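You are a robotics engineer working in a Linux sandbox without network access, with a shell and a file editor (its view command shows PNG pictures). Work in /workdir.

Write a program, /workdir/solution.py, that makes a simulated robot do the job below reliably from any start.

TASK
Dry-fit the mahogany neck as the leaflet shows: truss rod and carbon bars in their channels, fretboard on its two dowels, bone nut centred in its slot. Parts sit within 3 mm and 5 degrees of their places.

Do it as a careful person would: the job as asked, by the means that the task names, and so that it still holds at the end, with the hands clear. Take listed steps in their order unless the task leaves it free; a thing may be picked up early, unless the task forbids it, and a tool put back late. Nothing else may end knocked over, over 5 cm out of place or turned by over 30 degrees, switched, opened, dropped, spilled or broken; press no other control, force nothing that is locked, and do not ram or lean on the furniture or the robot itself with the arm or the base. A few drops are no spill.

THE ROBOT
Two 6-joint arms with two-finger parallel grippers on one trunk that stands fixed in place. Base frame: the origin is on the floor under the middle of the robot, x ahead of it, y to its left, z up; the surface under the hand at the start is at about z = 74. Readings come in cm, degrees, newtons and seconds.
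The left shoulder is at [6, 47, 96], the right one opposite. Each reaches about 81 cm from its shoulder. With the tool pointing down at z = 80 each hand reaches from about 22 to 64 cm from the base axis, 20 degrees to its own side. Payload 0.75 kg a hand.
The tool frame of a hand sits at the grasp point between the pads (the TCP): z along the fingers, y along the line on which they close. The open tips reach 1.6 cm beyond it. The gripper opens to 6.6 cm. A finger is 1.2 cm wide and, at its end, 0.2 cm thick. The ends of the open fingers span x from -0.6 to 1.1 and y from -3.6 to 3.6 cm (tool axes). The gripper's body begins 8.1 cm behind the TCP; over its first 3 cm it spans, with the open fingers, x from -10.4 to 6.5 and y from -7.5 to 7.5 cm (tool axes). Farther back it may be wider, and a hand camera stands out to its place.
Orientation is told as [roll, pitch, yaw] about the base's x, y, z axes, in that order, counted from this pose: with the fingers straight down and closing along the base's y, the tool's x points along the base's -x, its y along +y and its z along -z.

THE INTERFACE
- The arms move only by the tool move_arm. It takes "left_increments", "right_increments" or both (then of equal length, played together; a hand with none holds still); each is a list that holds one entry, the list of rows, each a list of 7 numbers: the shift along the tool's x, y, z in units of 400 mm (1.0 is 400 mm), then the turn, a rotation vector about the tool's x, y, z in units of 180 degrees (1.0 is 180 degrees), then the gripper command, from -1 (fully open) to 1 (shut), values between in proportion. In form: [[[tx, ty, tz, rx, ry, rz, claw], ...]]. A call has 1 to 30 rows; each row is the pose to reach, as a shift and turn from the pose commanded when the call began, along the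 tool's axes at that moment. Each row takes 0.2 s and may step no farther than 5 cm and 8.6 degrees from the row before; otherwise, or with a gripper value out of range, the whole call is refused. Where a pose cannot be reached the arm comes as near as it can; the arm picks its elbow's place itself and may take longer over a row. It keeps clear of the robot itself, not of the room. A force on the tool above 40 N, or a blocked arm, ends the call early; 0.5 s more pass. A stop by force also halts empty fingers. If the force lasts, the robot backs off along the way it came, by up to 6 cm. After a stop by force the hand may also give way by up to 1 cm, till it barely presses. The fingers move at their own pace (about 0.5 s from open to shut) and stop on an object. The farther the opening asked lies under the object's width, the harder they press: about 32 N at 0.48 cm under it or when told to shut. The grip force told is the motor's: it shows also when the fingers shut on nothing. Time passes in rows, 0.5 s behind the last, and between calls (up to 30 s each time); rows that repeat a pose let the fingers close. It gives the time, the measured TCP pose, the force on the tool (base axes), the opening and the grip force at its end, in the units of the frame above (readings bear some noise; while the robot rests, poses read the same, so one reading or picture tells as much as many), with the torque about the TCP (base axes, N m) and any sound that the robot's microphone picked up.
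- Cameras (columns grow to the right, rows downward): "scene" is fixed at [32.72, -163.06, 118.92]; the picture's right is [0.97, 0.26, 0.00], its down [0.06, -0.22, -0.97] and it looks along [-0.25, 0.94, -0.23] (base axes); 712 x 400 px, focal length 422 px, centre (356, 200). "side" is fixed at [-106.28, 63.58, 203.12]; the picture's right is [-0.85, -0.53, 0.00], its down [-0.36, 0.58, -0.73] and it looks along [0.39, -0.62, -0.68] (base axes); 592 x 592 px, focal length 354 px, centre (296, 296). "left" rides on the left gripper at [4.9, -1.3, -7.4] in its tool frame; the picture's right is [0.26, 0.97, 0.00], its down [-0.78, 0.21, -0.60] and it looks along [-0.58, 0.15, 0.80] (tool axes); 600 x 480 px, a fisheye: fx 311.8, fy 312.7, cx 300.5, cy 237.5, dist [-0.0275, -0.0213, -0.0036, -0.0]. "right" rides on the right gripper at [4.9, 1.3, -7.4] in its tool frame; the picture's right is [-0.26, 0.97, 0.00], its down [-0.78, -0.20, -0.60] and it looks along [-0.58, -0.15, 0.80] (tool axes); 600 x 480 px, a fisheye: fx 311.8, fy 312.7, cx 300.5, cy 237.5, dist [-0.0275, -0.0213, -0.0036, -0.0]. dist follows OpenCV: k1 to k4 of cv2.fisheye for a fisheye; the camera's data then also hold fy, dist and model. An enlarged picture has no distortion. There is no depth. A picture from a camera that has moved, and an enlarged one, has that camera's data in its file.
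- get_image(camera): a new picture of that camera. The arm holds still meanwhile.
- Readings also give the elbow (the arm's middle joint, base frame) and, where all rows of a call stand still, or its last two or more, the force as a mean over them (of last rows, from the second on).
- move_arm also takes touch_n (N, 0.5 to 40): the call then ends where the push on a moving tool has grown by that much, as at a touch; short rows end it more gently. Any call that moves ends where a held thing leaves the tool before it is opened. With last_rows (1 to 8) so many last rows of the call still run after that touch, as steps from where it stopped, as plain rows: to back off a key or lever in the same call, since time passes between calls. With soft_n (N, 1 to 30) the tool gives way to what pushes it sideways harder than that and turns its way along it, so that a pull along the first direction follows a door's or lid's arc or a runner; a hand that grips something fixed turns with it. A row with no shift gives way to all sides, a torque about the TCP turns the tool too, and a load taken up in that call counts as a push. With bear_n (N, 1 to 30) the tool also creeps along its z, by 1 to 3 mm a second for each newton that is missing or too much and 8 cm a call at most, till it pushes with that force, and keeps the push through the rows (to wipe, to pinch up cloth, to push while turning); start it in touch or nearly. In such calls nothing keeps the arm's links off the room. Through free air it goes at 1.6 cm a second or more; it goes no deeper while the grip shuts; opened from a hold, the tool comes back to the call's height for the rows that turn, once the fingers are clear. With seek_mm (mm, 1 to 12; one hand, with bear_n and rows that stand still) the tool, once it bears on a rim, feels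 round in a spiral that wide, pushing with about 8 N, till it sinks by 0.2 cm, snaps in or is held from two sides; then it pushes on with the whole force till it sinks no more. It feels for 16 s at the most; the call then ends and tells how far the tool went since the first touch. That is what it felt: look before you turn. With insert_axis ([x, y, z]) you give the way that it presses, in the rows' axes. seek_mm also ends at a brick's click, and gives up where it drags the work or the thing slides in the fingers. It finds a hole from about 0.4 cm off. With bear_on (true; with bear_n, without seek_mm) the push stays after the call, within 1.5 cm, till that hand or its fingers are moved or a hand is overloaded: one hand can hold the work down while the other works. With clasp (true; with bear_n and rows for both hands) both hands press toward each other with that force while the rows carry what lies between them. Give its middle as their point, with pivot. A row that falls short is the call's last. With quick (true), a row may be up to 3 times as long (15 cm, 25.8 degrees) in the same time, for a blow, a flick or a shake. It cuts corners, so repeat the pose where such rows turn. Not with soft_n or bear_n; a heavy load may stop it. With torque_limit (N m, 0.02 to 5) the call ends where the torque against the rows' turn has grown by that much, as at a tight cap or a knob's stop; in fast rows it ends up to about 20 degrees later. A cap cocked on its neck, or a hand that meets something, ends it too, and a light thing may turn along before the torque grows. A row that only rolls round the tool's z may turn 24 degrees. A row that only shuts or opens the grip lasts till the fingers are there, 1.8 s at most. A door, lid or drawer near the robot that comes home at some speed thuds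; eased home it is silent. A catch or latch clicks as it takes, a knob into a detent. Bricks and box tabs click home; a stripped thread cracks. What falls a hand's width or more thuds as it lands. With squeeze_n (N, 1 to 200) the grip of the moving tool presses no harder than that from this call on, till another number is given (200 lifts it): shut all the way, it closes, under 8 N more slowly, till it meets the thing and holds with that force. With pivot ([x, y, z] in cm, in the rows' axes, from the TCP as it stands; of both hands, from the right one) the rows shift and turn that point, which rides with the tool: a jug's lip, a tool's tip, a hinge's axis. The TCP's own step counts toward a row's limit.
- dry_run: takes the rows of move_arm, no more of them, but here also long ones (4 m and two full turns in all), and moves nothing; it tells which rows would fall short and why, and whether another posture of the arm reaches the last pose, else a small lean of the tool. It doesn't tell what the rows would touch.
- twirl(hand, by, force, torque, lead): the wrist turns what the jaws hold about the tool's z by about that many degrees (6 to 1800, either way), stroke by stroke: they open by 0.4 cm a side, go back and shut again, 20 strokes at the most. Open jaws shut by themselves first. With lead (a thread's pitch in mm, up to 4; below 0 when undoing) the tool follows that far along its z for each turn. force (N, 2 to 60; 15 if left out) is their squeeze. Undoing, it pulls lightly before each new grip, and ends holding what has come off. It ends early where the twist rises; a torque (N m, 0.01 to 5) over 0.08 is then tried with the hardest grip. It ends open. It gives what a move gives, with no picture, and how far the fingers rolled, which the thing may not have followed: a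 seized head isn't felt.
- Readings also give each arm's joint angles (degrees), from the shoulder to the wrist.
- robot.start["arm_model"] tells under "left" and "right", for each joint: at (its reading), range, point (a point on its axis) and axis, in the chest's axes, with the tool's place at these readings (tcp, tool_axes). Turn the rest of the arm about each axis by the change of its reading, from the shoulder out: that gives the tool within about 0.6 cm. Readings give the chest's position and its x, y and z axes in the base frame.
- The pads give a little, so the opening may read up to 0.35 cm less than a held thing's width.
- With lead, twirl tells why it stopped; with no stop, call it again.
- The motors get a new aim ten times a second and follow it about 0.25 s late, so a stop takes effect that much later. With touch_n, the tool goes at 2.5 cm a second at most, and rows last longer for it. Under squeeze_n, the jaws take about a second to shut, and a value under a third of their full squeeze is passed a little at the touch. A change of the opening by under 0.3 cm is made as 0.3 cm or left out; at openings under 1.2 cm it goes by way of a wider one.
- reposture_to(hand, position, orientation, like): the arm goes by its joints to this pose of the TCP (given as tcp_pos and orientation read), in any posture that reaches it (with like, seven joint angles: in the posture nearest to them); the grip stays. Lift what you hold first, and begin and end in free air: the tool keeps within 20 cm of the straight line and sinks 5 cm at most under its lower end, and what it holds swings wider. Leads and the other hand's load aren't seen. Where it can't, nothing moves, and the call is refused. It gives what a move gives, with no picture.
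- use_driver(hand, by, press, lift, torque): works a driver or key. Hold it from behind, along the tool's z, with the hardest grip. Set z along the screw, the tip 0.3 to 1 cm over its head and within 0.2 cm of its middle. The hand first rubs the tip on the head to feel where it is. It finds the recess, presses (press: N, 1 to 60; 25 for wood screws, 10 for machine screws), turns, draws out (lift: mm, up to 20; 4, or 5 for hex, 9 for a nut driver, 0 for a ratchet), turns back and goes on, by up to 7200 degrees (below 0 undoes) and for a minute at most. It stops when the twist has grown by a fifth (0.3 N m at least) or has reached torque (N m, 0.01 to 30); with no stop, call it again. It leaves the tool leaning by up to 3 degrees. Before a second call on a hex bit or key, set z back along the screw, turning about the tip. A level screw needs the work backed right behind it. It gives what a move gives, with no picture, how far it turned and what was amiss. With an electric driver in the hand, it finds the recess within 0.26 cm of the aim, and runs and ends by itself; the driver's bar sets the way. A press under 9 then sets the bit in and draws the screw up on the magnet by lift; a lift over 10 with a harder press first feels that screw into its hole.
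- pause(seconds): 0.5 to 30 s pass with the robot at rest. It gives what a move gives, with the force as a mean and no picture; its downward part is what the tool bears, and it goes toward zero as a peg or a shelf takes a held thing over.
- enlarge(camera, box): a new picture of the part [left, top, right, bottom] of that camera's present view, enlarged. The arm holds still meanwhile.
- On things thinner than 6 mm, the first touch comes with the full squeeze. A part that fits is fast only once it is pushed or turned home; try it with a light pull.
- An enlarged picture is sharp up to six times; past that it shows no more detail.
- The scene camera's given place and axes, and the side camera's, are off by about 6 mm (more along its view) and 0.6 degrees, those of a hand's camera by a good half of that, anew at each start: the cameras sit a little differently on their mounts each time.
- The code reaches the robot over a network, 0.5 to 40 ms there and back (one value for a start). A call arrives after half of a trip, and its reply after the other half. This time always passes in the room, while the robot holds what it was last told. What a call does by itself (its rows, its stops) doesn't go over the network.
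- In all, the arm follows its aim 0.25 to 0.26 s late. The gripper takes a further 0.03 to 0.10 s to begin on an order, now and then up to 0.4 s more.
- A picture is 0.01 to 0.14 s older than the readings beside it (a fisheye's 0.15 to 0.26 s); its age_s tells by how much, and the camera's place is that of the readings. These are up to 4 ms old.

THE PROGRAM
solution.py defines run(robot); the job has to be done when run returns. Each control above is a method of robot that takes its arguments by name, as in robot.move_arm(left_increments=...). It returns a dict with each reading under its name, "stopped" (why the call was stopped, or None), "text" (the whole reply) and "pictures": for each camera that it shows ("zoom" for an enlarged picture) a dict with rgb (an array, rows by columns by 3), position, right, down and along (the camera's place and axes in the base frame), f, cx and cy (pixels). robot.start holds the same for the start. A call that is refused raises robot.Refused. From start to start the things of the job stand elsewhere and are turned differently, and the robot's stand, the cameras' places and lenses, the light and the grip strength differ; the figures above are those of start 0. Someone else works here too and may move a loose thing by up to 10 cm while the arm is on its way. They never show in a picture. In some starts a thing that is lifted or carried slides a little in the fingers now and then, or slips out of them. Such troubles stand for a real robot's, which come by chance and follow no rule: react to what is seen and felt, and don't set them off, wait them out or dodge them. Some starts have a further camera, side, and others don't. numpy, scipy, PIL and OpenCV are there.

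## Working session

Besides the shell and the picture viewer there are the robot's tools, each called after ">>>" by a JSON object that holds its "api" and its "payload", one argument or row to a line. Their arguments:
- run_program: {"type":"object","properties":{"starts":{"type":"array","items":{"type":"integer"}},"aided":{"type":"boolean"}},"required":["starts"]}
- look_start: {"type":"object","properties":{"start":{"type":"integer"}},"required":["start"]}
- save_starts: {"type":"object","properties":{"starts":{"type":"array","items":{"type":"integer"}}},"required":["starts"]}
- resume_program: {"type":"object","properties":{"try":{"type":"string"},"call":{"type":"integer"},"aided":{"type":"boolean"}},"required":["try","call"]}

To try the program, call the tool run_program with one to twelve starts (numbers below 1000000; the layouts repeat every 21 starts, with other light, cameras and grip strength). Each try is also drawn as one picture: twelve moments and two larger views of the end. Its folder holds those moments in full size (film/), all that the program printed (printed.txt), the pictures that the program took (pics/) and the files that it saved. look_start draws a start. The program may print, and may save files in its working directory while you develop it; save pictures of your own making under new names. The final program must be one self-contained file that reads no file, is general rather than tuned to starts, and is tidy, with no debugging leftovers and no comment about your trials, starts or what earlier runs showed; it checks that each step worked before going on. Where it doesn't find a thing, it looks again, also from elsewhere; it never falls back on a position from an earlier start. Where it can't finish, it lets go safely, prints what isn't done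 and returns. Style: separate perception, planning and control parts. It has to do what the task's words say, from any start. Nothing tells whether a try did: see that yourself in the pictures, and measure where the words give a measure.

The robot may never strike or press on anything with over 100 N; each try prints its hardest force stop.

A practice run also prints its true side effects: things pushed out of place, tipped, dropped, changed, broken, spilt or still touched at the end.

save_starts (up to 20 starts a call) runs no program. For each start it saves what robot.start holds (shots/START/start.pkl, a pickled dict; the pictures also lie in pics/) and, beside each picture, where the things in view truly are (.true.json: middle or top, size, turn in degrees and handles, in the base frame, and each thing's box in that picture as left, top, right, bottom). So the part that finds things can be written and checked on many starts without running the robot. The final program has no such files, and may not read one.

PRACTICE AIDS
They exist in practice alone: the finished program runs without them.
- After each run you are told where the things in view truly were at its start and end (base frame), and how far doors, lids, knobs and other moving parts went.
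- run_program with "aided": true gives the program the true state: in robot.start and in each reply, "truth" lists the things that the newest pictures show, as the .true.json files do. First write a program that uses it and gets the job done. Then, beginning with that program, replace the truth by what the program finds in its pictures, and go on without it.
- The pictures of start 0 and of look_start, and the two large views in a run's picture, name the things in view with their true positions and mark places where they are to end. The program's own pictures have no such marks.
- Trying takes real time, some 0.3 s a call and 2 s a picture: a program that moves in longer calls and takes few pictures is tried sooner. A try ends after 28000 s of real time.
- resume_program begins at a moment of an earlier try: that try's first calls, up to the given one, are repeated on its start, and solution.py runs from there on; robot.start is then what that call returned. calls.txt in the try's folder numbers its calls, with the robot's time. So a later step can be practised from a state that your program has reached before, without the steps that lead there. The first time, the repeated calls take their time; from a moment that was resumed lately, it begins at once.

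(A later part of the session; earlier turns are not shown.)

>>> {"api": "run_program", "payload": {
  "starts": [0]
}}

```text
start 0: the program ran to its end; ended at 584 s after 391 calls; force stops 1, the hardest at 40 N; side effects: nk neck is still touched; nk bar is still touched; picture: runs/018_start0/film.png
truly, at the start (base frame, cm): blue truss rod middle [42.0, -28.9, 75.8], turned -89.0 degrees; carbon bar middle [33.6, -29.0, 75.7], turned -89.0 degrees; carbon bar middle [37.8, -28.9, 75.7], turned -89.0 degrees; dotted fretboard middle [63.4, -23.4, 75.7], turned -89.0 degrees; black dowel middle [33.5, -0.2, 74.9], turned -146.0 degrees; black dowel middle [32.4, 2.4, 74.9], turned 121.0 degrees; bone top nut middle [46.0, 16.7, 74.6], turned 89.0 degrees; dowel block middle [39.5, 9.0, 75.0], turned -90.0 degrees; rod rest middle [37.8, -28.9, 74.8], turned -89.0 degrees; mahogany neck middle [53.0, -15.4, 76.0], turned -90.0 degrees; gold speed knob middle [43.5, -57.3, 76.5], turned 90.0 degrees; gold speed knob middle [37.7, -57.3, 76.5], turned 90.0 degrees; thumbwheel post middle [49.3, -57.5, 76.5], turned 90.0 degrees; tailpiece stud middle [54.5, -57.5, 76.3], turned 90.0 degrees; cream switch tip middle [43.5, -62.5, 77.0], turned 90.0 degrees; gold speed knob middle [37.7, -62.5, 76.5], turned 90.0 degrees
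truly, at the end (base frame, cm): blue truss rod middle [52.0, -25.7, 77.5], turned -89.0 degrees; carbon bar middle [33.6, -29.0, 75.7], turned -89.0 degrees; carbon bar middle [54.1, -24.8, 77.5], turned -91.0 degrees; dotted fretboard middle [63.4, -23.4, 75.7], turned -89.0 degrees; bone top nut middle [46.0, 16.7, 74.6], turned 89.0 degrees; mahogany neck middle [53.0, -15.5, 76.0], turned -90.0 degrees; fretboard rest middle [63.4, -23.4, 74.7], turned -89.0 degrees; rod rest middle [37.8, -28.9, 74.8], turned -89.0 degrees; dowel block middle [39.5, 9.0, 75.0], turned -90.0 degrees; neck leaflet middle [83.2, -14.3, 87.3], turned -79.0 degrees; tailpiece stud middle [54.5, -57.5, 76.3], turned 90.0 degrees; thumbwheel post middle [49.3, -57.5, 76.5], turned 90.0 degrees; gold speed knob middle [43.5, -57.3, 76.5], turned 90.0 degrees; gold speed knob middle [37.7, -57.3, 76.5], turned 90.0 degrees; brown pickup box lid flap middle [49.5, 31.2, 74.1], turned to 0.0 degrees (shut 90.0, open 0.0); tailpiece stud middle [54.5, -62.5, 76.3], turned 90.0 degrees
truly, parts that move: brown pickup box right lid wing turns from 90 (shut) to 0 (open) degrees: 0 at the start, 0 to 0 on the way, 0 at the end; brown pickup box right back ear turns from 90 (shut) to 0 (open) degrees: 0 at the start, 0 to 0 on the way, 0 at the end; brown pickup box lid turns from 90 (shut) to 0 (open) degrees: 0 at the start, 0 to 0 on the way, 0 at the end; brown pickup box right side turns from 90 (shut) to 0 (open) degrees: 0 at the start, 0 to 0 on the way, 0 at the end; brown pickup box lid flap turns from 90 (shut) to 0 (open) degrees: 0 at the start, 0 to 0 on the way, 0 at the end; brown pickup box back wall turns from 90 (shut) to 0 (open) degrees: -0 at the start, -0 to -0 on the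 way, -0 at the end; brown pickup box left lid wing turns from 90 (shut) to 0 (open) degrees: 0 at the start, 0 to 0 on the way, 0 at the end
```

```bash
cd /workdir; ls; wc -l src/*.py; cat runs/018_start0/out.txt | head -150
```

```text
build.py
dev.py
devlib.py
exp
hooks.py
mont.py
pics
plot.py
runs
shots
show.py
solution.py
src
start0
sub.py
v
   21 src/00_head.py
  172 src/10_geometry.py
  235 src/20_models.py
  119 src/25_parts.py
  328 src/30_perception.py
  121 src/40_calibration.py
  194 src/50_planning.py
  123 src/60_control.py
  251 src/70_workshop.py
   98 src/80_job.py
 1662 total
[  1    7s]   first right n1 sup 0.97/342 x 0.73/11 d [ 54.58 -19.25  71.77   2.01   1.65  -1.38] [] at [ 40. -24.  98.]
[  2   13s]   first right n1 sup 0.99/1137 x 0.98/90 d [-0.22 -0.3   0.02  0.29  0.51  0.03] [] at [ -3. -21.  22.]
[  3   17s]   look right n3 sup 0.97/1236 x 0.99/69 d [-0.04 -0.01 -0.03 -0.11 -0.01  0.02] [0.56] at [ -0. -23.  19.]
[  4   21s]   look right n3 sup 0.93/471 x 0.95/37 d [-0.03  0.14 -0.02  0.34 -0.09  0.17] [1.03] at [-22. -24.  19.]
[  5   25s]   look right n3 sup 0.91/542 x 0.82/17 d [-0.03 -0.   -0.05  0.28 -0.1   0.14] [0.33] at [-20.  -7.  18.]
[  6   29s]   look right n3 sup 0.98/648 x 0.87/15 d [ 0.01 -0.05 -0.01  0.01  0.33 -0.11] [0.27] at [ -5. -15.  17.]
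[  7   33s]   look right n3 sup 0.99/582 x 1.00/63 d [-0.1   0.04 -0.04 -0.04  0.18 -0.03] [0.32] at [-11.   8.  19.]
[  8   40s]   look right n3 sup 0.97/985 x 1.00/11 d [-0.04  0.05  0.09  0.02 -0.37 -0.11] [0.29] at [ 6. -4. 19.]
[  9   46s]   look right n3 sup 0.91/733 x 0.84/74 d [-0.1   0.03  0.21 -0.19 -0.45  0.05] [0.22] at [  7. -29.  19.]
[ 10   49s]   look right n3 sup 0.97/849 x 0.85/20 d [-0.07 -0.08 -0.04  0.3  -0.16  0.07] [0.2] at [  2. -13.  18.]
[ 11   57s]   first left n1 sup 0.96/252 x 1.00/29 d [ 57.15 -12.24  71.24  -0.72   2.78   1.99] [] at [40.  8. 98.]
[ 12   63s]   first left n1 sup 0.96/617 x 1.00/140 d [-0.17  0.15 -0.05 -0.25 -0.21 -0.22] [] at [-6. 21. 21.]
[ 13   67s]   look left n3 sup 1.00/465 x 1.00/99 d [ 0.03 -0.11  0.03  0.    0.21  0.01] [0.6] at [-4. 27. 18.]
[ 14   74s]   look left n3 sup 0.80/506 x 0.88/78 d [ 0.09 -0.16  0.13  0.82  0.07  0.37] [1.03] at [-24.  31.  18.]
[ 15   79s]   look left n3 sup 0.91/358 x 1.00/33 d [ 0.06  0.21  0.07 -0.21 -0.22 -0.08] [0.35] at [-22.  11.  17.]
[ 16   83s]   look left n3 sup 0.99/167 x 1.00/24 d [ 0.09  0.1   0.09  0.11  0.27 -0.1 ] [0.24] at [-13.  21.  19.]
[ 17   86s]   look left n3 sup 1.00/745 x 0.96/27 d [-0.08  0.13  0.04 -0.12  0.06 -0.14] [0.25] at [-14.   4.  16.]
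[ 18   90s]   look left n3 sup 0.94/890 x 0.95/87 d [-0.08  0.02 -0.02  0.04 -0.27  0.02] [0.21] at [-2. 10. 14.]
[ 19   94s]   look left n3 sup 0.85/498 x 0.87/98 d [-0.14 -0.12  0.16  0.39 -0.51 -0.16] [0.23] at [ 4. 33. 17.]
[ 20   97s]   look left n3 sup 0.96/520 x 1.00/91 d [-0.11 -0.02  0.01 -0.11 -0.38  0.01] [0.19] at [ 2. 19. 17.]
[ 21  107s]   cand fretboard 1.65 q0.83/2883 (10.35 -7.99 1.68) y1.3 p0.2 r0.4
[ 22  107s] found fretboard (10.35 -7.99 1.68) y1.3 p0.2 r0.4
[ 23  112s]   cand truss rod 2.00 q0.89/839 (-10.95 -13.45 1.85) y1.2 p0.1 r-0.3
[ 24  112s] found truss rod (-10.95 -13.45 1.85) y1.2 p0.1 r-0.3
[ 25  115s]   cand carbon bar 1.82 q0.97/819 (-15.15 -13.54 1.69) y1.2 p-0.0 r0.3
[ 26  115s] found carbon bar (-15.15 -13.54 1.69) y1.2 p-0.0 r0.3
[ 27  117s]   cand carbon bar 1.74 q0.91/723 (-19.36 -13.58 1.70) y1.3 p0.1 r0.1
[ 28  117s] found carbon bar (-19.36 -13.58 1.70) y1.3 p0.1 r0.1
[ 29  123s]   cand nut 1.42 q0.68/95 (-7.07 32.21 0.79) y0.0 p-8.8 r7.6
[ 30  138s]   look left n2 sup 0.87/324 x 0.98/49 d [-0.01 -0.03 -0.02  0.05  0.04  0.08] [0.22] at [-17.  31.  17.]
[ 31  141s]   look left n2 sup 0.93/302 x 0.94/33 d [-0.01 -0.04 -0.11 -0.22  0.32 -0.04] [0.23] at [-6. 41. 17.]
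[ 32  141s] inspect nut sup 0.90/114 x 0.76/42 (-6.99 32.24 0.58) y-0.7 p0.7 r-3.7 d 
[ 33  141s] found nut (-6.99 32.24 0.58) y-0.7 p0.7 r-3.7
[ 34  143s]   cand dowel 1.41 q0.99/106 (-19.57 15.26 0.78) y80.4 p0.6 r-0.2
[ 35  148s]   look right n2 sup 0.93/212 x 1.00/7 d [ 0.09  0.12 -0.05 -0.04 -0.16 -0.06] [0.23] at [-29.  10.  16.]
[ 36  151s]   look right n2 sup 0.81/227 x 0.65/17 d [ 0.02  0.11 -0.09 -0.09  0.1   0.22] [0.22] at [-18.   3.  16.]
[ 37  151s] inspect dowel sup 0.98/63 x 0.97/31 (-19.59 15.19 0.98) y75.8 p-0.9 r-0.8 d 
[ 38  151s] found dowel (-19.59 15.19 0.98) y75.8 p-0.9 r-0.8
[ 39  153s]   cand dowel 1.29 q0.86/78 (-20.69 17.87 0.79) y41.5 p-1.4 r-0.0
[ 40  159s]   look left n2 sup 0.74/217 x 0.92/13 d [ 0.01  0.   -0.09 -0.06 -0.07 -0.05] [0.2] at [-29.  19.  17.]
[ 41  163s]   look left n2 sup 0.84/222 x 0.85/20 d [ 0.03  0.03 -0.05  0.07 -0.09 -0.05] [0.19] at [-20.  27.  18.]
[ 42  163s] inspect dowel sup 1.00/56 x 1.00/24 (-20.72 17.89 0.98) y42.4 p-1.5 r-0.1 d 
[ 43  163s] found dowel (-20.72 17.89 0.98) y42.4 p-1.5 r-0.1
[ 44  163s] plan truss rod right cost 0.32 tip [ 0.    0.   -0.02] z [ 0.  0. -1.] y [1. 0. 0.] w 0.60 q [ 25.  28. 109.   2.  42. 115.] [ 23.  44.  76.   2.  60. 113.] to (0.00 -10.50 2.65) y-0.0 p0.0 r-0.0
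[ 45  171s]   look right n3 sup 0.95/82 x 0.00/0 d [ 0.12  0.02 -0.04 -0.12  0.13  0.01] [0.17] at [-11. -14.   6.]
[ 46  173s]   look left n2 sup 0.97/293 x 0.94/18 d [ 0.02  0.02  0.15 -0.06  0.21  0.06] [0.22] at [-12.   5.  22.]
[ 47  173s] measure truss rod sup 0.88/369 x 0.70/50 (-10.92 -13.42 1.64) y1.3 p-0.8 r2.1 d [ 0.03  0.03 -0.21 -0.89  2.37  0.07]
      land 1/7 37/-11 9/-11      land 15/-7 8/-0
[ 48  179s] gripped 0.53 32N
[ 49  188s]   look right n2 sup 0.96/342 x 0.00/0 d [ 0.04 -0.01 -0.09 -0.06  0.14  0.01] [0.16] at [ -1. -11.   6.]
[ 50  190s]   look left n2 sup 0.89/515 x 0.99/78 d [ 0.02  0.11 -0.02 -0.29  0.07  0.03] [0.21] at [-4. 12. 19.]
[ 51  200s] measure truss rod sup 0.82/203 x 0.55/31 (-0.62 -10.88 4.42) y-0.3 p1.5 r0.5 d [ 0.04 -0.23  0.25  1.92 -0.7  -0.45]
      land 40/-30 48/-44 9/-7 8/8 11/-11 7/-6
[ 52  215s]   look right n2 sup 0.99/360 x 1.00/1 d [ 0.03 -0.09  0.02 -0.01 -0.04  0.03] [0.16] at [ -0. -11.   5.]
[ 53  217s]   look left n2 sup 0.87/534 x 0.99/83 d [-0.01  0.08  0.   -0.34 -0.04 -0.02] [0.2] at [-4. 12. 19.]
[ 54  217s] measure truss rod sup 0.82/206 x 0.64/33 (-0.06 -10.56 3.78) y0.2 p0.7 r-1.1 d [-0.08 -0.03 -0.09  0.56 -0.11  0.04]
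      land 13/-29 28/22 30/-25 9/-11 8/12 10/9 10/-6 8/-2 4/-3
[ 55  233s] sunk stop 0.63 by readings [[0.1, 0.03, 0.77], [-0.02, 0.03, 0.82]]
[ 56  234s]   look right n2 sup 0.97/348 x 1.00/1 d [ 0.02 -0.06 -0.   -0.03  0.01  0.02] [0.15] at [  0. -11.   5.]
[ 57  235s]   look left n2 sup 0.87/532 x 0.94/87 d [ 0.04  0.04 -0.02 -0.19  0.07 -0.03] [0.2] at [-4. 12. 19.]
[ 58  236s] measure truss rod sup 0.90/181 x 0.67/33 (0.02 -11.88 3.44) y0.2 p0.3 r-0.9 d [-0.02 -1.41 -0.    0.25  0.35  0.01]
[ 59  236s] OFFSETS truss rod [[0.08, -1.38, 0.69], [-0.04, -1.38, 0.91]]
      land 129/-100 86/-228 16/-36 11/-37 15/38 7/-35 23/31 13/-17 17/-28 19/-26 5/-24
[ 60  257s]   look right n2 sup 0.98/364 x 1.00/1 d [-0.   -0.05  0.    0.03  0.03 -0.01] [0.15] at [-0. -9.  5.]
[ 61  258s]   look left n2 sup 0.89/537 x 0.94/81 d [ 0.    0.04 -0.   -0.12  0.07 -0.04] [0.19] at [-4. 12. 19.]
[ 62  264s] measure truss rod sup 0.90/222 x 0.60/30 (-0.01 -9.09 3.81) y-0.1 p0.4 r-4.1 d [ 0.02  1.4  -0.1  -0.08 -0.95 -0.01]
      land 141/-21 11/-8 16/26 17/-11 5/-8 4/-7
[ 63  278s] sunk stop 0.54 by readings [[0.02, 0.0, 0.67], [-0.11, 0.0, 0.66]]
[ 64  279s]   look right n2 sup 0.97/348 x 1.00/1 d [-0.   -0.04  0.02  0.   -0.03  0.04] [0.15] at [ -0. -11.   5.]
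[ 65  281s]   look left n2 sup 0.87/550 x 0.94/87 d [ 0.02  0.05  0.   -0.15  0.05  0.01] [0.19] at [-4. 12. 19.]
[ 66  287s] measure truss rod sup 0.90/194 x 0.68/34 (-0.06 -10.30 3.31) y0.5 p2.8 r-3.9 d [ 0.01  0.19 -0.    2.77 -0.03  0.27]
[ 67  287s] OFFSETS truss rod [[0.12, 0.24, -0.22], [-0.2, 0.19, 1.69]]
      land 29/-162 91/-306 25/-99 7/-90 12/76 15/74 5/-67 8/-53 15/-59 10/-51 14/42 5/-40
[ 68  311s]   look right n2 sup 1.00/384 x 0.00/0 d [ 0.03 -0.02 -0.01  0.09 -0.12 -0.04] [0.15] at [ -0. -11.   5.]
[ 69  313s]   look left n2 sup 0.90/548 x 0.99/80 d [-0.    0.02 -0.01 -0.13  0.04 -0.01] [0.19] at [-4. 12. 19.]
[ 70  313s] measure truss rod sup 0.93/200 x 0.62/34 (-0.06 -10.63 3.80) y-0.5 p1.3 r-5.6 d [-0.06 -0.15 -0.06  0.22  0.26 -0.47]
      land 17/-53 6/24 24/-27 13/8 19/13 15/13 5/-7 10/-13 9/-2 4/-1
[ 71  328s] sunk stop 0.54 by readings [[0.13, 0.06, 0.61], [0.08, 0.06, 0.69]]
[ 72  330s]   look right n2 sup 0.99/328 x 0.00/0 d [-0.01 -0.02 -0.02  0.03  0.07  0.03] [0.15] at [ -0. -10.   5.]
[ 73  332s]   look left n2 sup 0.84/542 x 0.94/87 d [ 0.03  0.01 -0.02 -0.06  0.07 -0.03] [0.19] at [-4. 12. 19.]
[ 74  341s] measure truss rod sup 0.91/158 x 0.65/34 (0.10 -10.39 3.31) y0.7 p1.8 r-5.6 d [0.04 0.05 0.01 1.73 0.16 0.59]
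[ 75  341s] OFFSETS truss rod [[0.36, 0.14, 0.07], [-0.1, 0.11, 1.35]]
      land 55/-131 95/-274 14/-92 11/70 16/61 5/-62 13/44 9/-55 5/37
[ 76  360s]   look right n2 sup 0.99/384 x 1.00/1 d [ 0.02  0.    0.01  0.1  -0.07  0.02] [0.15] at [ -0. -11.   5.]
[ 77  362s]   look left n2 sup 0.90/552 x 0.99/81 d [-0.01  0.04 -0.01 -0.15  0.02 -0.01] [0.19] at [-4. 12. 19.]
[ 78  366s] measure truss rod sup 0.94/203 x 0.68/34 (-0.11 -10.41 3.79) y-0.0 p2.1 r-6.8 d [-0.02  0.09 -0.02  1.09  0.62  0.02]
      land 12/-83 7/-41 19/25 22/-38 4/6 6/2 8/11 10/9 5/-2
[ 79  383s] sunk stop 0.54 by readings [[0.11, 0.04, 0.61], [0.01, 0.04, 0.62]]
[ 80  384s]   look right n2 sup 1.00/327 x 0.00/0 d [-0.01 -0.02 -0.    0.05  0.02  0.01] [0.15] at [ -0. -11.   5.]
[ 81  386s]   look left n2 sup 0.84/551 x 0.97/87 d [ 0.01  0.03 -0.01 -0.13  0.04 -0.01] [0.19] at [-4. 12. 19.]
[ 82  386s] measure truss rod sup 0.91/164 x 0.64/36 (0.03 -10.37 3.33) y0.3 p0.8 r-6.4 d [0.02 0.09 0.07 0.77 0.58 0.11]
[ 83  386s] OFFSETS truss rod [[0.16, 0.14, 0.44], [-0.01, 0.14, 0.98]]
      land 31/-92 87/-255 3/-64 2/-55 25/50 3/46 5/-37 10/-44 13/-22 10/-21
[ 84  402s]   look right n2 sup 0.94/380 x 0.00/0 d [-0.03 -0.01 -0.01  0.08 -0.05  0.02] [0.15] at [ -0. -11.   5.]
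[ 85  404s]   look left n2 sup 0.89/548 x 0.99/84 d [ 0.    0.03 -0.01 -0.14  0.04  0.  ] [0.19] at [-4. 12. 19.]
[ 86  404s] measure truss rod sup 0.94/206 x 0.67/36 (-0.06 -10.68 3.91) y0.4 p0.8 r-7.4 d [ 0.01 -0.2   0.08  0.21  0.79  0.15]
      land 18/-47 17/17 20/-15 14/-18 10/-14 8/-13 14/19 7/4 7/8 7/-12 3/4
[ 87  420s] sunk stop 0.69 by readings [[0.08, 0.06, 0.79], [0.09, 0.06, 0.74]]
[ 88  421s]   look right n2 sup 0.99/331 x 0.00/0 d [ 0.01 -0.01  0.02  0.01  0.01  0.04] [0.15] at [ -0. -10.   5.]
[ 89  423s]   look left n2 sup 0.92/535 x 0.94/87 d [-0.02  0.02  0.   -0.12 -0.03  0.  ] [0.19] at [-4. 12. 19.]
[ 90  423s] measure truss rod sup 0.94/197 x 0.69/36 (0.02 -10.48 3.42) y0.1 p1.0 r-7.1 d [-0.01 -0.03  0.01  1.02  0.39  0.14]
[ 91  423s] OFFSETS truss rod [[0.12, 0.03, 0.47], [0.03, 0.03, 1.13]]
[ 92  428s]   look right n3 sup 0.67/1075 x 0.74/43 d [-0.04 -0.06  0.17  0.09 -0.    0.02] [0.16] at [ -0. -10.   9.]
[ 93  430s]   look left n2 sup 0.81/628 x 0.94/89 d [-0.    0.   -0.   -0.07 -0.01  0.01] [0.19] at [-4. 12. 19.]
[ 94  438s] measure truss rod sup 0.61/100 x 0.37/30 (0.16 -11.76 2.44) y0.6 p3.7 r-0.0 d [ 0.16 -1.26 -0.21  3.69 -0.02  0.62]
[ 95  438s] OFFSETS truss rod [[0.36, -1.19, -1.39], [-0.07, -1.28, 1.17]]
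[ 96  438s] plan carbon bar right cost 0.58 tip [ 0.    0.   -0.04] z [ 0.  0. -1.] y [1. 0. 0.] w 0.50 q [ 28.  24. 117.   2.  38. 117.] [ 24.  48.  69.   2.  64. 115.] to (1.15 -8.56 2.80) y-0.0 p0.0 r-0.0
[ 97  445s]   look right n3 sup 0.91/47 x 0.00/0 d [ 0.13  0.   -0.01 -0.02  0.05  0.03] [0.16] at [-15. -14.   7.]
[ 98  446s]   look left n2 sup 0.96/220 x 1.00/16 d [ 0.01  0.   -0.01  0.03  0.03 -0.05] [0.2] at [-16.   5.  22.]
[ 99  447s] measure carbon bar sup 0.99/308 x 1.00/17 (-15.18 -13.59 1.54) y1.4 p-0.4 r0.2 d [-0.03 -0.04 -0.15 -0.4  -0.11  0.19]
      land 6/-1 23/16 5/-8      land 9/1 14/-14 6/4
[100  452s] gripped 0.38 32N
[101  459s]   look right n2 sup 0.85/323 x 0.00/0 d [-0.02 -0.04  0.01  0.02 -0.08 -0.  ] [0.15] at [ 1. -9.  6.]
[102  461s]   look left n2 sup 0.74/647 x 0.92/65 d [-0.07 -0.08 -0.02  0.15 -0.14  0.02] [0.19] at [-3. 14. 19.]
[103  461s] measure carbon bar sup 0.76/197 x 0.83/12 (0.90 -8.31 4.63) y0.0 p1.3 r3.7 d [ 0.04  0.21  0.46  1.34  2.83 -0.12]
      land 17/-14 48/-161 12/-14 18/-11 10/-10 4/-9
[104  472s]   look right n2 sup 0.61/311 x 0.00/0 d [-0.03  0.11 -0.02 -0.08 -0.1  -0.01] [0.15] at [ 1. -9.  5.]
[105  474s]   look left n2 sup 0.75/551 x 1.00/63 d [-0.03 -0.05 -0.02  0.11 -0.08 -0.01] [0.19] at [-3. 14. 19.]
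[106  475s] measure carbon bar sup 0.88/182 x 1.00/6 (1.15 -8.90 3.58) y-0.4 p-0.9 r-2.1 d [-0.01 -0.33 -0.14 -1.11 -0.54 -0.37]
      land 34/30 9/20 8/15 7/6 7/5 8/-5 5/-4
[107  486s] sunk stop 0.81 by readings [[0.07, 0.07, 0.78], [0.03, 0.07, 0.75]]
[108  488s]   look right n2 sup 0.59/274 x 0.00/0 d [-0.02 -0.06  0.01 -0.01 -0.12 -0.01] [0.15] at [ 1. -9.  5.]
[109  490s]   look left n2 sup 0.73/547 x 0.97/64 d [-0.02 -0.03 -0.04  0.12 -0.1  -0.01] [0.19] at [-3. 14. 19.]
[110  490s] measure carbon bar sup 0.81/154 x 1.00/3 (1.22 -8.42 3.83) y-0.0 p-1.2 r-3.0 d [ 0.03  0.07  0.26 -1.16 -0.94 -0.07]
[111  490s] OFFSETS carbon bar [[0.09, 0.14, 1.4], [0.09, 0.13, 0.65]]
      land 13/-137 96/-204 3/-35 3/-34 5/-32 11/-18
[112  502s]   look right n2 sup 0.56/308 x 0.00/0 d [-0.05 -0.17  0.02  0.04 -0.31 -0.07] [0.15] at [ 1. -9.  5.]
[113  505s]   look left n2 sup 0.76/572 x 0.95/64 d [-0.02 -0.05 -0.03  0.15 -0.12  0.02] [0.19] at [-3. 14. 19.]
[114  514s] measure carbon bar sup 0.80/206 x 0.83/12 (1.16 -6.88 3.49) y1.2 p9.6 r-1.9 d [ 0.08  1.58 -0.33  9.39  3.13  1.57]
      land 199/310 19/141 7/85 10/40 12/29 20/-26 15/12 2/8
[115  537s] sunk stop 0.57 by readings [[0.02, 0.04, 0.59], [0.04, 0.04, 0.64]]
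[116  538s]   look right n2 sup 0.61/335 x 0.00/0 d [-0.11 -1.51  0.01  0.99 -0.79 -0.48] [0.15] at [  1. -10.   5.]
[117  540s]   look left n2 sup 0.78/561 x 1.00/64 d [-0.04 -0.2  -0.08  0.41 -0.08 -0.04] [0.19] at [-3. 14. 19.]
[118  542s] measure carbon bar sup 0.90/177 x 1.00/12 (1.24 -9.59 3.66) y0.3 p2.2 r-6.6 d [ 0.07 -1.06  0.24  2.12 -4.73  0.27]
[119  542s] OFFSETS carbon bar [[0.23, -1.0, 0.17], [0.02, -1.03, 1.54]]
      land 103/-166 83/-280 15/-63 3/65 3/-70 14/42 9/40 7/38 2/32
[120  558s]   look right n2 sup 0.70/319 x 0.00/0 d [-0.03 -0.03 -0.   -0.01 -0.42  0.03] [0.15] at [ 1. -9.  5.]
[121  560s]   look left n2 sup 0.76/566 x 1.00/64 d [-0.05 -0.18 -0.06  0.42 -0.07 -0.03] [0.19] at [-3. 14. 19.]
[122  560s] measure carbon bar sup 0.80/207 x 0.83/12 (1.16 -8.10 4.14) y0.8 p4.0 r-12.0 d [ 0.05  0.46  0.47  3.06 -3.67  0.71]
      land 53/-179 29/-98 34/-72 32/-61 26/-49 20/-58 17/-50 12/-55 20/-55 21/-54 17/-40 19/-46
Traceback (most recent call last):
  File "solution.py", line 1784, in run
    try:_run(robot)
        ~~~~^^^^^^^
  File "solution.py", line 1678, in run
    fitter.fit_one(kind)
    ~~~~~~~~~~~~~~^^^^^^
  File "solution.py", line 1670, in fit_one
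    self.seat(transfer.hand, transfer.goal, transfer.grasp["width"])
    ~~~~~~~~~^^^^^^^^^^^^^^^^^^^^^^^^^^^^^^^^^^^^^^^^^^^^^^^^^^^^^^^
```

```bash
cd /workdir; cat src/00_head.py src/10_geometry.py src/20_models.py
```

```text
"""Dry-fits a guitar neck: truss rod, two carbon bars, two dowels, fretboard and nut.

The parts of this file, in order: geometry, models, perception, calibration, planning, control, job.
Lengths are in cm and angles in radians. Poses are 4 x 4 matrices. Unless said otherwise they are in
the neck frame: origin on the bench under the middle of the neck, y from heel to head, z up.
"""
import itertools
from dataclasses import dataclass, field
from functools import cached_property

import cv2
import numpy as np
from scipy.linalg import block_diag
from scipy.ndimage import gaussian_filter1d, map_coordinates, maximum_filter
from scipy.spatial import ConvexHull
from scipy.spatial.transform import Rotation
from scipy.stats import siegelslopes


class Trouble(Exception):
    """A step that did not work out."""
# ======================================================================================================
# Geometry
# ======================================================================================================
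X, Y, Z = np.eye(3)
DEG = np.pi / 180


def norm(vectors):
    return np.linalg.norm(vectors, axis=-1)


def unit(vectors):
    return vectors / np.maximum(norm(vectors), 1e-12)[..., None]


def dot(a, b):
    return np.sum(a * b, axis=-1)


def turn(angle, axis):
    """Rotation matrices for one angle or an array of them."""
    vectors = np.asarray(angle, float)[..., None] * axis
    return Rotation.from_rotvec(vectors.reshape(-1, 3)).as_matrix().reshape(*vectors.shape, 3)


def rotvec(rotations):
    return Rotation.from_matrix(rotations.reshape(-1, 3, 3)).as_rotvec().reshape(rotations.shape[:-1])


def pose(position=(0, 0, 0), rotation=np.eye(3)):
    position = np.asarray(position, float)
    result = np.zeros(np.broadcast_shapes(position.shape[:-1], rotation.shape[:-2]) + (4, 4))
    result[..., :3, :3], result[..., :3, 3], result[..., 3, 3] = rotation, position, 1
    return result


def frame(position, *axes):
    """A pose from three rounded axes."""
    return pose(position, Rotation.from_matrix(np.transpose(axes)).as_matrix())


def origin(poses):
    return poses[..., :3, 3]


def inverse(poses):
    back = np.swapaxes(poses[..., :3, :3], -1, -2)
    return pose(-dot(back, origin(poses)[..., None, :]), back)


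def carry(poses, points):
    """Maps points (n x 3) through one pose or through each of many."""
    return np.asarray(points, float) @ np.swapaxes(poses[..., :3, :3], -1, -2) + origin(poses)[..., None, :]


def point(poses, local):
    return carry(poses, [local])[..., 0, :]


def shifted(poses, shift):
    return pose(shift) @ poses


def twisted(poses, twist, pivot):
    """Shifts by twist[:3] and turns by the rotation vector twist[3:] about the pivot."""
    twist = np.asarray(twist, float)
    rotation = turn(1.0, twist[..., 3:])
    return pose(pivot - dot(rotation, np.asarray(pivot)[..., None, :]) + twist[..., :3], rotation) @ poses


def twist_between(start, end, pivot):
    motion = end @ inverse(start)
    moved = dot(motion[..., :3, :3], np.asarray(pivot)[..., None, :]) + origin(motion)
    return np.concatenate([moved - pivot, rotvec(motion[..., :3, :3])], axis=-1)


def between(start, end, step, angle, pivot=None):
    """Even steps from one pose (left out) to another, with the pivot on a straight line."""
    pivot = origin(start) if pivot is None else pivot
    twist = twist_between(start, end, pivot)
    way = norm(twist[:3]) + norm(twist[3:]) * norm(origin(start) - pivot)
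    count = int(np.ceil(max(way / step, norm(twist[3:]) / angle, 1)))
    return twisted(start, np.outer(np.arange(1, count + 1) / count, twist), pivot)


def levelled(place):
    """The part of a pose's rotation that is about the vertical."""
    return turn(np.arctan2(-place[0, 1], place[1, 1]), Z)


def point_slopes(levers):
    """How points at these levers from the pivot move with a small twist: three rows for each."""
    return np.vstack([np.hstack([np.eye(3), np.cross(lever, np.eye(3))]) for lever in levers])


def spread(shift, angle):
    """The six standard deviations of a twist; either half may be one number or three."""
    return np.concatenate([np.broadcast_to(shift, 3), np.broadcast_to(angle, 3) * DEG])


class Solid:
    """A convex body."""

    def __init__(self, corners):
        self.corners = np.array(corners, float)
        planes = ConvexHull(self.corners).equations
        self.planes = planes[np.unique(planes.round(4) + 0.0, axis=0, return_index=True)[1]]

    def at(self, place):
        moved = object.__new__(Solid)
        moved.corners, moved.planes = carry(place, self.corners), self.planes @ inverse(place)
        return moved

    def grown(self, margin):
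        larger = object.__new__(Solid)
        larger.corners, larger.planes = self.corners, self.planes - (0, 0, 0, margin)
        return larger

    def heights(self, points):
        return points @ self.planes[:, :3].T + self.planes[:, 3]

    def distance(self, points):
        """A lower bound of each point's distance; negative inside."""
        return self.heights(points).max(axis=-1)

    def hides(self, eye, points, grow):
        """Tells for each point whether the sight line to it passes through the body."""
        near, far = self.heights(eye) - grow, self.heights(points) - grow
        cut = near / np.where(near == far, 1e-12, near - far)
        enters = np.where(near > 0, np.where(far < 0, cut, 1), 0).max(axis=-1)
        leaves = np.where((near <= 0) & (far > 0), cut, 1).min(axis=-1)
        return enters < leaves

    def ridges(self):
        """Yields each edge's two ends and the normals of the two faces that meet there."""
        touches = abs(self.heights(self.corners)) < 1e-3
        for faces in itertools.combinations(range(len(self.planes)), 2):
            ends = self.corners[touches[:, faces].all(axis=1)]
            if len(ends) == 2:
                yield ends[0], ends[1], self.planes[faces, :3]

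    def wires(self, step):
        """Points along the edges."""
        return np.vstack([np.linspace(a, b, int(norm(b - a) / step) + 2) for a, b, _ in self.ridges()])


def box(xs, ys, zs):
    return Solid(list(itertools.product(xs, ys, zs)))


def stick(width, ys, height, bevel):
    """A bar along y whose long edges are bevelled."""
    return Solid([(sx * (width / 2 - dx), y, sz * (height / 2 - dz)) for sx in (-1, 1) for sz in (-1, 1) for y in ys
                  for dx, dz in ((bevel, 0), (0, bevel))])


def slab(outline, zs):
    """A body that is symmetric in x, from its half widths along y."""
    return Solid([(side * x, y, z) for x, y in outline for side in (-1, 1) for z in zs])


def cylinder(radius, ends, axis, sides=12):
    rim = turn(np.arange(sides) * 2 * np.pi / sides, axis) @ (X * radius / np.cos(np.pi / sides) ** 0.5)
    return Solid(np.vstack([rim + end * axis for end in ends]))


def clearance(points, solids):
    """The least distance from the points to the solids, as far as it is under 3 cm."""
    points = points.reshape(-1, 3)
    low, high = points.min(axis=0) - 3, points.max(axis=0) + 3
    near = (s for s in solids if np.all(s.corners.max(axis=0) > low) and np.all(s.corners.min(axis=0) < high))
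    return min((solid.distance(points).min() for solid in near), default=3.0)
# ======================================================================================================
# Models: the shapes of the neck, the parts and the gripper, and the edges that a camera can see on them
# ======================================================================================================
# A contrast holds weights on log red, green and blue; the weighted sum is higher on an edge's inner side.
LIGHT = np.array([0.55, 0.4, 0.05])
DARK = -LIGHT
SOOT = np.array([-0.9, 0.0, 0.45])
BLUE = np.array([-0.6, 0.0, 0.6])
PALE = np.array([-1.0, 0.0, 1.1])
ANY = np.zeros(3)
BLACK, AZURE, WHITE, BROWN = range(4)
EDGE = np.dtype([("point", float, 3), ("tangent", float, 3), ("inward", float, 3), ("contrast", float, 3),
                 ("faces", float, (2, 3)), ("spacing", float)])


def edge_samples(points, tangent, inward, contrast, faces, spacing):
    samples = np.zeros(len(points), EDGE)
    for name, value in zip(EDGE.names, (points, tangent, inward, contrast, faces, spacing)):
        samples[name] = value
    return samples


def line(start, end, inward, contrast, faces=(Z, -Z)):
    """Samples of a straight edge, each with the spacing at which it is needed.

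    The edge shows where just one of its two faces looks at the camera; by default it always does.
    """
    start, way = np.array(start, float), np.subtract(end, start)
    count = 2 ** int(np.ceil(np.log2(max(norm(way) / 0.2, 4 if norm(way) > 0.3 else 2))))
    index = np.arange(1, count)
    spacing = np.maximum(norm(way), 1.5) * (index & -index) / count
    return edge_samples(start + np.outer(index / count, way), unit(way), inward, contrast, faces, spacing)


def ring(centre, radius, contrast):
    index = np.arange(1, 17)
    out = turn(index * np.pi / 8, Z) @ X
    return edge_samples(centre + radius * out, np.cross(Z, out), -out, contrast, (Z, -Z), 0.3 * (index & -index))


def rectangle(xs, ys, z, contrast):
    corners = np.array([(xs[i], ys[j], z) for i, j in ((0, 0), (1, 0), (1, 1), (0, 1))])
    return np.concatenate([line(a, b, unit(corners.mean(axis=0) - (a + b) / 2), contrast)
                           for a, b in zip(corners, np.roll(corners, -1, axis=0))])


def silhouette(solid, contrast):
    return np.concatenate([line(a, b, -unit(faces.sum(axis=0)), contrast, faces) for a, b, faces in solid.ridges()])


def mirrored(edges):
    """The edges together with their mirror image in x."""
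    twin = edges.copy()
    for name in ("point", "tangent", "inward", "faces"):
        twin[name][..., 0] *= -1
    return np.concatenate([edges, twin])


def probes(colour, weight, xs, ys, zs=(0,)):
    """Points at which a colour speaks for a shape (weight above 0) or against it: x, y, z, colour, weight."""
    points = np.array(list(itertools.product(xs, ys, zs)), float)
    return np.column_stack([points, np.tile((colour, weight / len(points)), (len(points), 1))])


def streak(colour, start, end, flank):
    """Probes for a coloured line along y with none of that colour beside it or beyond its ends."""
    along, beyond = np.linspace(start + 0.2, end - 0.2, int(np.clip((end - start) * 4, 6, 90))), (0.6, 0.9, 1.2)
    return np.vstack([probes(colour, 1, [0], along), probes(colour, -0.8, (-flank, flank), along),
                      probes(colour, -0.4, [0], [*np.subtract(start, beyond), *np.add(end, beyond)])])


@dataclass(eq=False)
class Shape:
    solids: list
    edges: np.ndarray
    probes: np.ndarray = None
    axis: np.ndarray = field(default_factory=lambda: Y)

    @property
    def corners(self):
        return np.vstack([solid.corners for solid in self.solids])

    @property
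    def size(self):
        return np.ptp(self.corners, axis=0)

    @cached_property
    def wires(self):
        return np.vstack([solid.wires(min(0.7, self.size.max() / 8)) for solid in self.solids])

    def solids_at(self, place):
        return [solid.at(place) for solid in self.solids]


NECK_TOP, HEAD_TOP, JIG_TOP, CLAMP_TOP = 3.1, 2.34, 0.89, 2.03
HEEL, NUT_SLOT = -32.05, (14.96, 15.59)
NECK_OUTLINE = ((2.9, HEEL), (2.15, 16.35))
HEAD_OUTLINE = ((2.2, 16.35), (2.34, 17.14), (3.715, 19.88), (3.15, 30.3), (1.5, 32.05))
ROD_CHANNEL_END, POCKET_END = 11.02, -28.76
BAR_CHANNEL_X, BAR_CHANNEL_Y = 1.15, (-26.65, 9.52)
DOWEL_HOLES = ((1.25, -29.21), (1.25, 13.15))
TUNER_HOLES = tuple(itertools.product((-2.01, 2.01), (21.375, 25.2, 29.03)))
CLAMPS = (((2.835, 4.275), (-27.08, -23.06)), ((2.28, 3.735), (7.92, 11.93)), ((-4.275, -2.835), (-27.08, -23.06)),
          ((-3.735, -2.28), (7.92, 11.93)), ((-2.19, 2.19), (-33.41, HEEL)), ((-1.5, 1.5), (32.07, 33.8)))
BENCH_X, BENCH_Y = (-23.5, 40.0), (-39.0, 36.0)


def neck_shape():
    jig = box((-5, 5), (-34.04, 34.04), (0, JIG_TOP))
    solids = [jig, slab(NECK_OUTLINE, (JIG_TOP, NECK_TOP)), slab(HEAD_OUTLINE[1:], (JIG_TOP, HEAD_TOP))]
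    solids += [box(xs, ys, (JIG_TOP, CLAMP_TOP)) for xs, ys in CLAMPS]
    rim = NECK_TOP - 0.02
    half = [line((*NECK_OUTLINE[0], rim), (*NECK_OUTLINE[1], rim), -X, LIGHT),
            line((0.525, HEEL, rim), (0.525, POCKET_END, rim), X, LIGHT),
            line((0.335, POCKET_END, rim), (0.335, ROD_CHANNEL_END, rim), X, LIGHT),
            line((0.525, HEEL, rim), (2.9, HEEL, rim), Y, ANY),
            rectangle((BAR_CHANNEL_X - 0.295, BAR_CHANNEL_X + 0.295), BAR_CHANNEL_Y, rim, DARK)]
    half += [line((*a, HEAD_TOP), (*b, HEAD_TOP), -X, LIGHT) for a, b in zip(HEAD_OUTLINE[1:3], HEAD_OUTLINE[2:4])]
    edges = [mirrored(np.concatenate(half)), silhouette(jig, DARK),
             line((-0.335, ROD_CHANNEL_END, rim), (0.335, ROD_CHANNEL_END, rim), Y, LIGHT)]
    edges += [line((-2, y, rim), (2, y, rim), side * Y, LIGHT) for y, side in zip((*NUT_SLOT, 16.35), (-1, 1, -1))]
    edges += [rectangle(xs, ys, CLAMP_TOP - 0.02, LIGHT) for xs, ys in CLAMPS]
    edges += [ring((*hole, rim), 0.32, DARK) for hole in DOWEL_HOLES]
    edges += [ring((*hole, HEAD_TOP), 0.49, DARK) for hole in TUNER_HOLES]
    return Shape(solids, np.concatenate(edges))


def plain_shape(solid, contrast, marks, axis=Y):
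    return Shape([solid], silhouette(solid, contrast), marks, axis)


def rod_shape():
    sleeve = (-16.75, 20.0)
    body, brass = stick(0.6, sleeve, 0.9, 0.08), cylinder(0.45, (-21.4, -18.4), Y)
    ends = [stick(0.6, ys, 0.9, 0.08) for ys in ((-18.4, sleeve[0]), (sleeve[1], 21.4))]
    edges = [silhouette(body, BLUE), silhouette(ends[1], PALE), silhouette(brass, -BLUE)]
    edges += [line((-0.22, y, 0.45), (0.22, y, 0.45), side * Y, BLUE) for y, side in zip((-18.4, *sleeve), (1, 1, -1))]
    marks = np.vstack([streak(AZURE, *sleeve, 0.9), probes(BROWN, 0.2, [0], np.linspace(-21, -18.8, 8))])
    return Shape([body, *ends, brass], np.concatenate(edges), marks)


BOARD_LENGTH, SCALE_LENGTH = 47.0, 63.6
BOARD_Y = NUT_SLOT[0] - BOARD_LENGTH / 2


def board_half_width(y):
    return np.interp(y, (-BOARD_LENGTH / 2, BOARD_LENGTH / 2), (2.9, 2.15))


def board_shape():
    body = slab([(board_half_width(y), y) for y in (-BOARD_LENGTH / 2, BOARD_LENGTH / 2)], (-0.3, 0.3))
    frets = BOARD_LENGTH / 2 - SCALE_LENGTH * (1 - 2 ** (-np.arange(23) / 12))
    fields = (frets[:-1] + frets[1:]) / 2
    dots = fields[[2, 4, 6, 8, 11, 14, 16, 18]]
    edges = [silhouette(body, ANY), ring((0.22, fields[11], 0.3), 0.29, DARK)]
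    edges += [ring((x, y - BOARD_Y, 0.3), 0.35, DARK) for x, y in DOWEL_HOLES]
    edges += [ring((1.22, y, 0.3), 0.29, DARK) for y in dots]
    for y, side in itertools.product(frets[1:], (-1, 1)):
        edges.append(line((-2, y + side * 0.045, 0.3), (2, y + side * 0.045, 0.3), -side * Y, DARK))
    marks = [probes(BLACK, 1.3, [1.22], dots, [0.3]), probes(BLACK, -1.3, [1.22], [*(dots - 1), *(dots + 1)], [0.3])]
    return Shape([body], np.concatenate(edges), np.vstack(marks))


def rest_shape(half_width, spans, top):
    """Two cross bars on a low spine."""
    bars = [box((-half_width, half_width), ys, (0, top)) for ys in (spans, np.negative(spans))]
    across, middle = np.linspace(-half_width + 0.4, half_width - 0.4, 20), np.mean(spans)
    marks = [probes(BROWN, 1.2, across, (-middle, middle), [1.2]),
             probes(BROWN, -1.2, across, np.outer((-1, 1), (middle - 2, middle + 2)).ravel(), [1.2])]
    edges = [silhouette(bar, -BLUE) for bar in bars]
    return Shape([*bars, box((-1.1, 1.1), (-middle, middle), (0, 0.65))], np.concatenate(edges), np.vstack(marks))


def block_shape():
    inner, outer = np.linspace(-4, 4, 9), (-5.3, 5.3)
    marks = [probes(BROWN, 1, inner, inner, [0.6]), probes(BROWN, -0.5, inner, outer, [0.6]),
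             probes(BROWN, -0.5, outer, inner, [0.6])]
    return plain_shape(box((-4.5, 4.5), (-4.5, 4.5), (-1, 1)), -BLUE, np.vstack(marks))


def dowel_shape():
    heights = (-0.6, -0.2, 0.2, 0.6)
    marks = [probes(BLACK, 1, [0], [0], heights), probes(BLACK, -0.6, (-0.8, 0.8), [0], heights),
             probes(BLACK, -0.6, [0], (-0.8, 0.8), heights), probes(BLACK, -0.3, [0], [0], (1.6, 2.0))]
    return plain_shape(cylinder(0.3, (-0.9, 0.9), Z), SOOT, np.vstack(marks), Z)


NECK, ROD, BOARD, DOWEL, BLOCK = neck_shape(), rod_shape(), board_shape(), dowel_shape(), block_shape()
BAR = plain_shape(stick(0.5, (-18, 18), 0.6, 0.04), SOOT, streak(BLACK, -18, 18, 0.8))
NUT = plain_shape(box((-0.25, 0.25), (-2.15, 2.15), (-0.6, 0.6)), PALE, streak(WHITE, -2.15, 2.15, 1.2))
ROD_REST, BOARD_REST = rest_shape(5.6, (12, 14), 1.6), rest_shape(3.45, (13.2, 14.8), 1.4)

BENCH = box((-100, 100), (-100, 100), (-5, 0))
HARDWARE_TRAY = [box((-20, 16), (-70, BENCH_Y[0]), (0, 2)), box((-20, 16), (-70, -40.5), (0, 4.5))]


def leaflet_solid(ends):
    """The standing leaflet, from the two ends of its foot."""
    along = unit(ends[1] - ends[0])
    back = np.cross(along, Z)
    return Solid([end + side * 1.5 * along + depth * back + z * Z for end, side in zip(ends, (-1, 1))
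                  for depth, z in ((-0.3, 0), (10.5, 27.5), (15, 27.5), (22, 0))])


# The gripper, in its tool frame. The fingers are given shut, the one on the side of +y.
TIP_X, TIP_Z, FULL_OPENING = (-0.16, 0.85), 1.6, 6.6
TIP = np.array([np.mean(TIP_X), 0, TIP_Z])
FINGER = (Solid([(x, y, z) for xs, ys, z in ((TIP_X, (0, 0.16), TIP_Z), ((-1.55, 1.7), (0.33, 2.0), -2.6))
                 for x in xs for y in ys]),
          Solid([(x, y, z) for xs, ys, z in (((-1.55, 1.7), (0.33, 2.0), -2.6), ((-2.3, 2.9), (0.5, 2.7), -4.6),
                                             ((-3.2, 2.6), (0.8, 2.9), -8.1)) for x in xs for y in ys]))
PALM = (box((-3.2, 2.6), (-7.5, 7.5), (-11, -8.1)), box((-3.8, 3.8), (-3.8, 3.8), (-21, -11)),
        box((-10.4, -3), (-2.6, 2.6), (-14.5, -9.5)))
LENS_HOUSING = box((2.6, 6.5), (-2.8, 2.8), (-10.5, -7.0))
OTHER_SIDE = pose(rotation=np.diag([1.0, -1, 1]))


def finger_places(opening):
    return pose((0, opening / 2, 0)), OTHER_SIDE @ pose((0, opening / 2, 0))


def finger_solids(opening):
    return [solid.at(place) for place in finger_places(opening) for solid in FINGER]


def fingertip_edges(opening):
    """The outline that the hand's own camera sees of both fingertips."""
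    edges = []
    for side in (-1, 1):
        back, front = (np.array([x, side * opening / 2, TIP_Z]) for x in TIP_X)
        outer = front + (0, side * 0.162, 0)
        edges += [line(back, front, side * Y, DARK), line(front, outer, -X, DARK),
                  line(outer, outer + (0.22, side * 0.553, -1.2), -side * Y - X, DARK),
                  line(back, back + (-0.495, side * 0.125, -1.5), side * Y, DARK)]
    return np.concatenate(edges)
```

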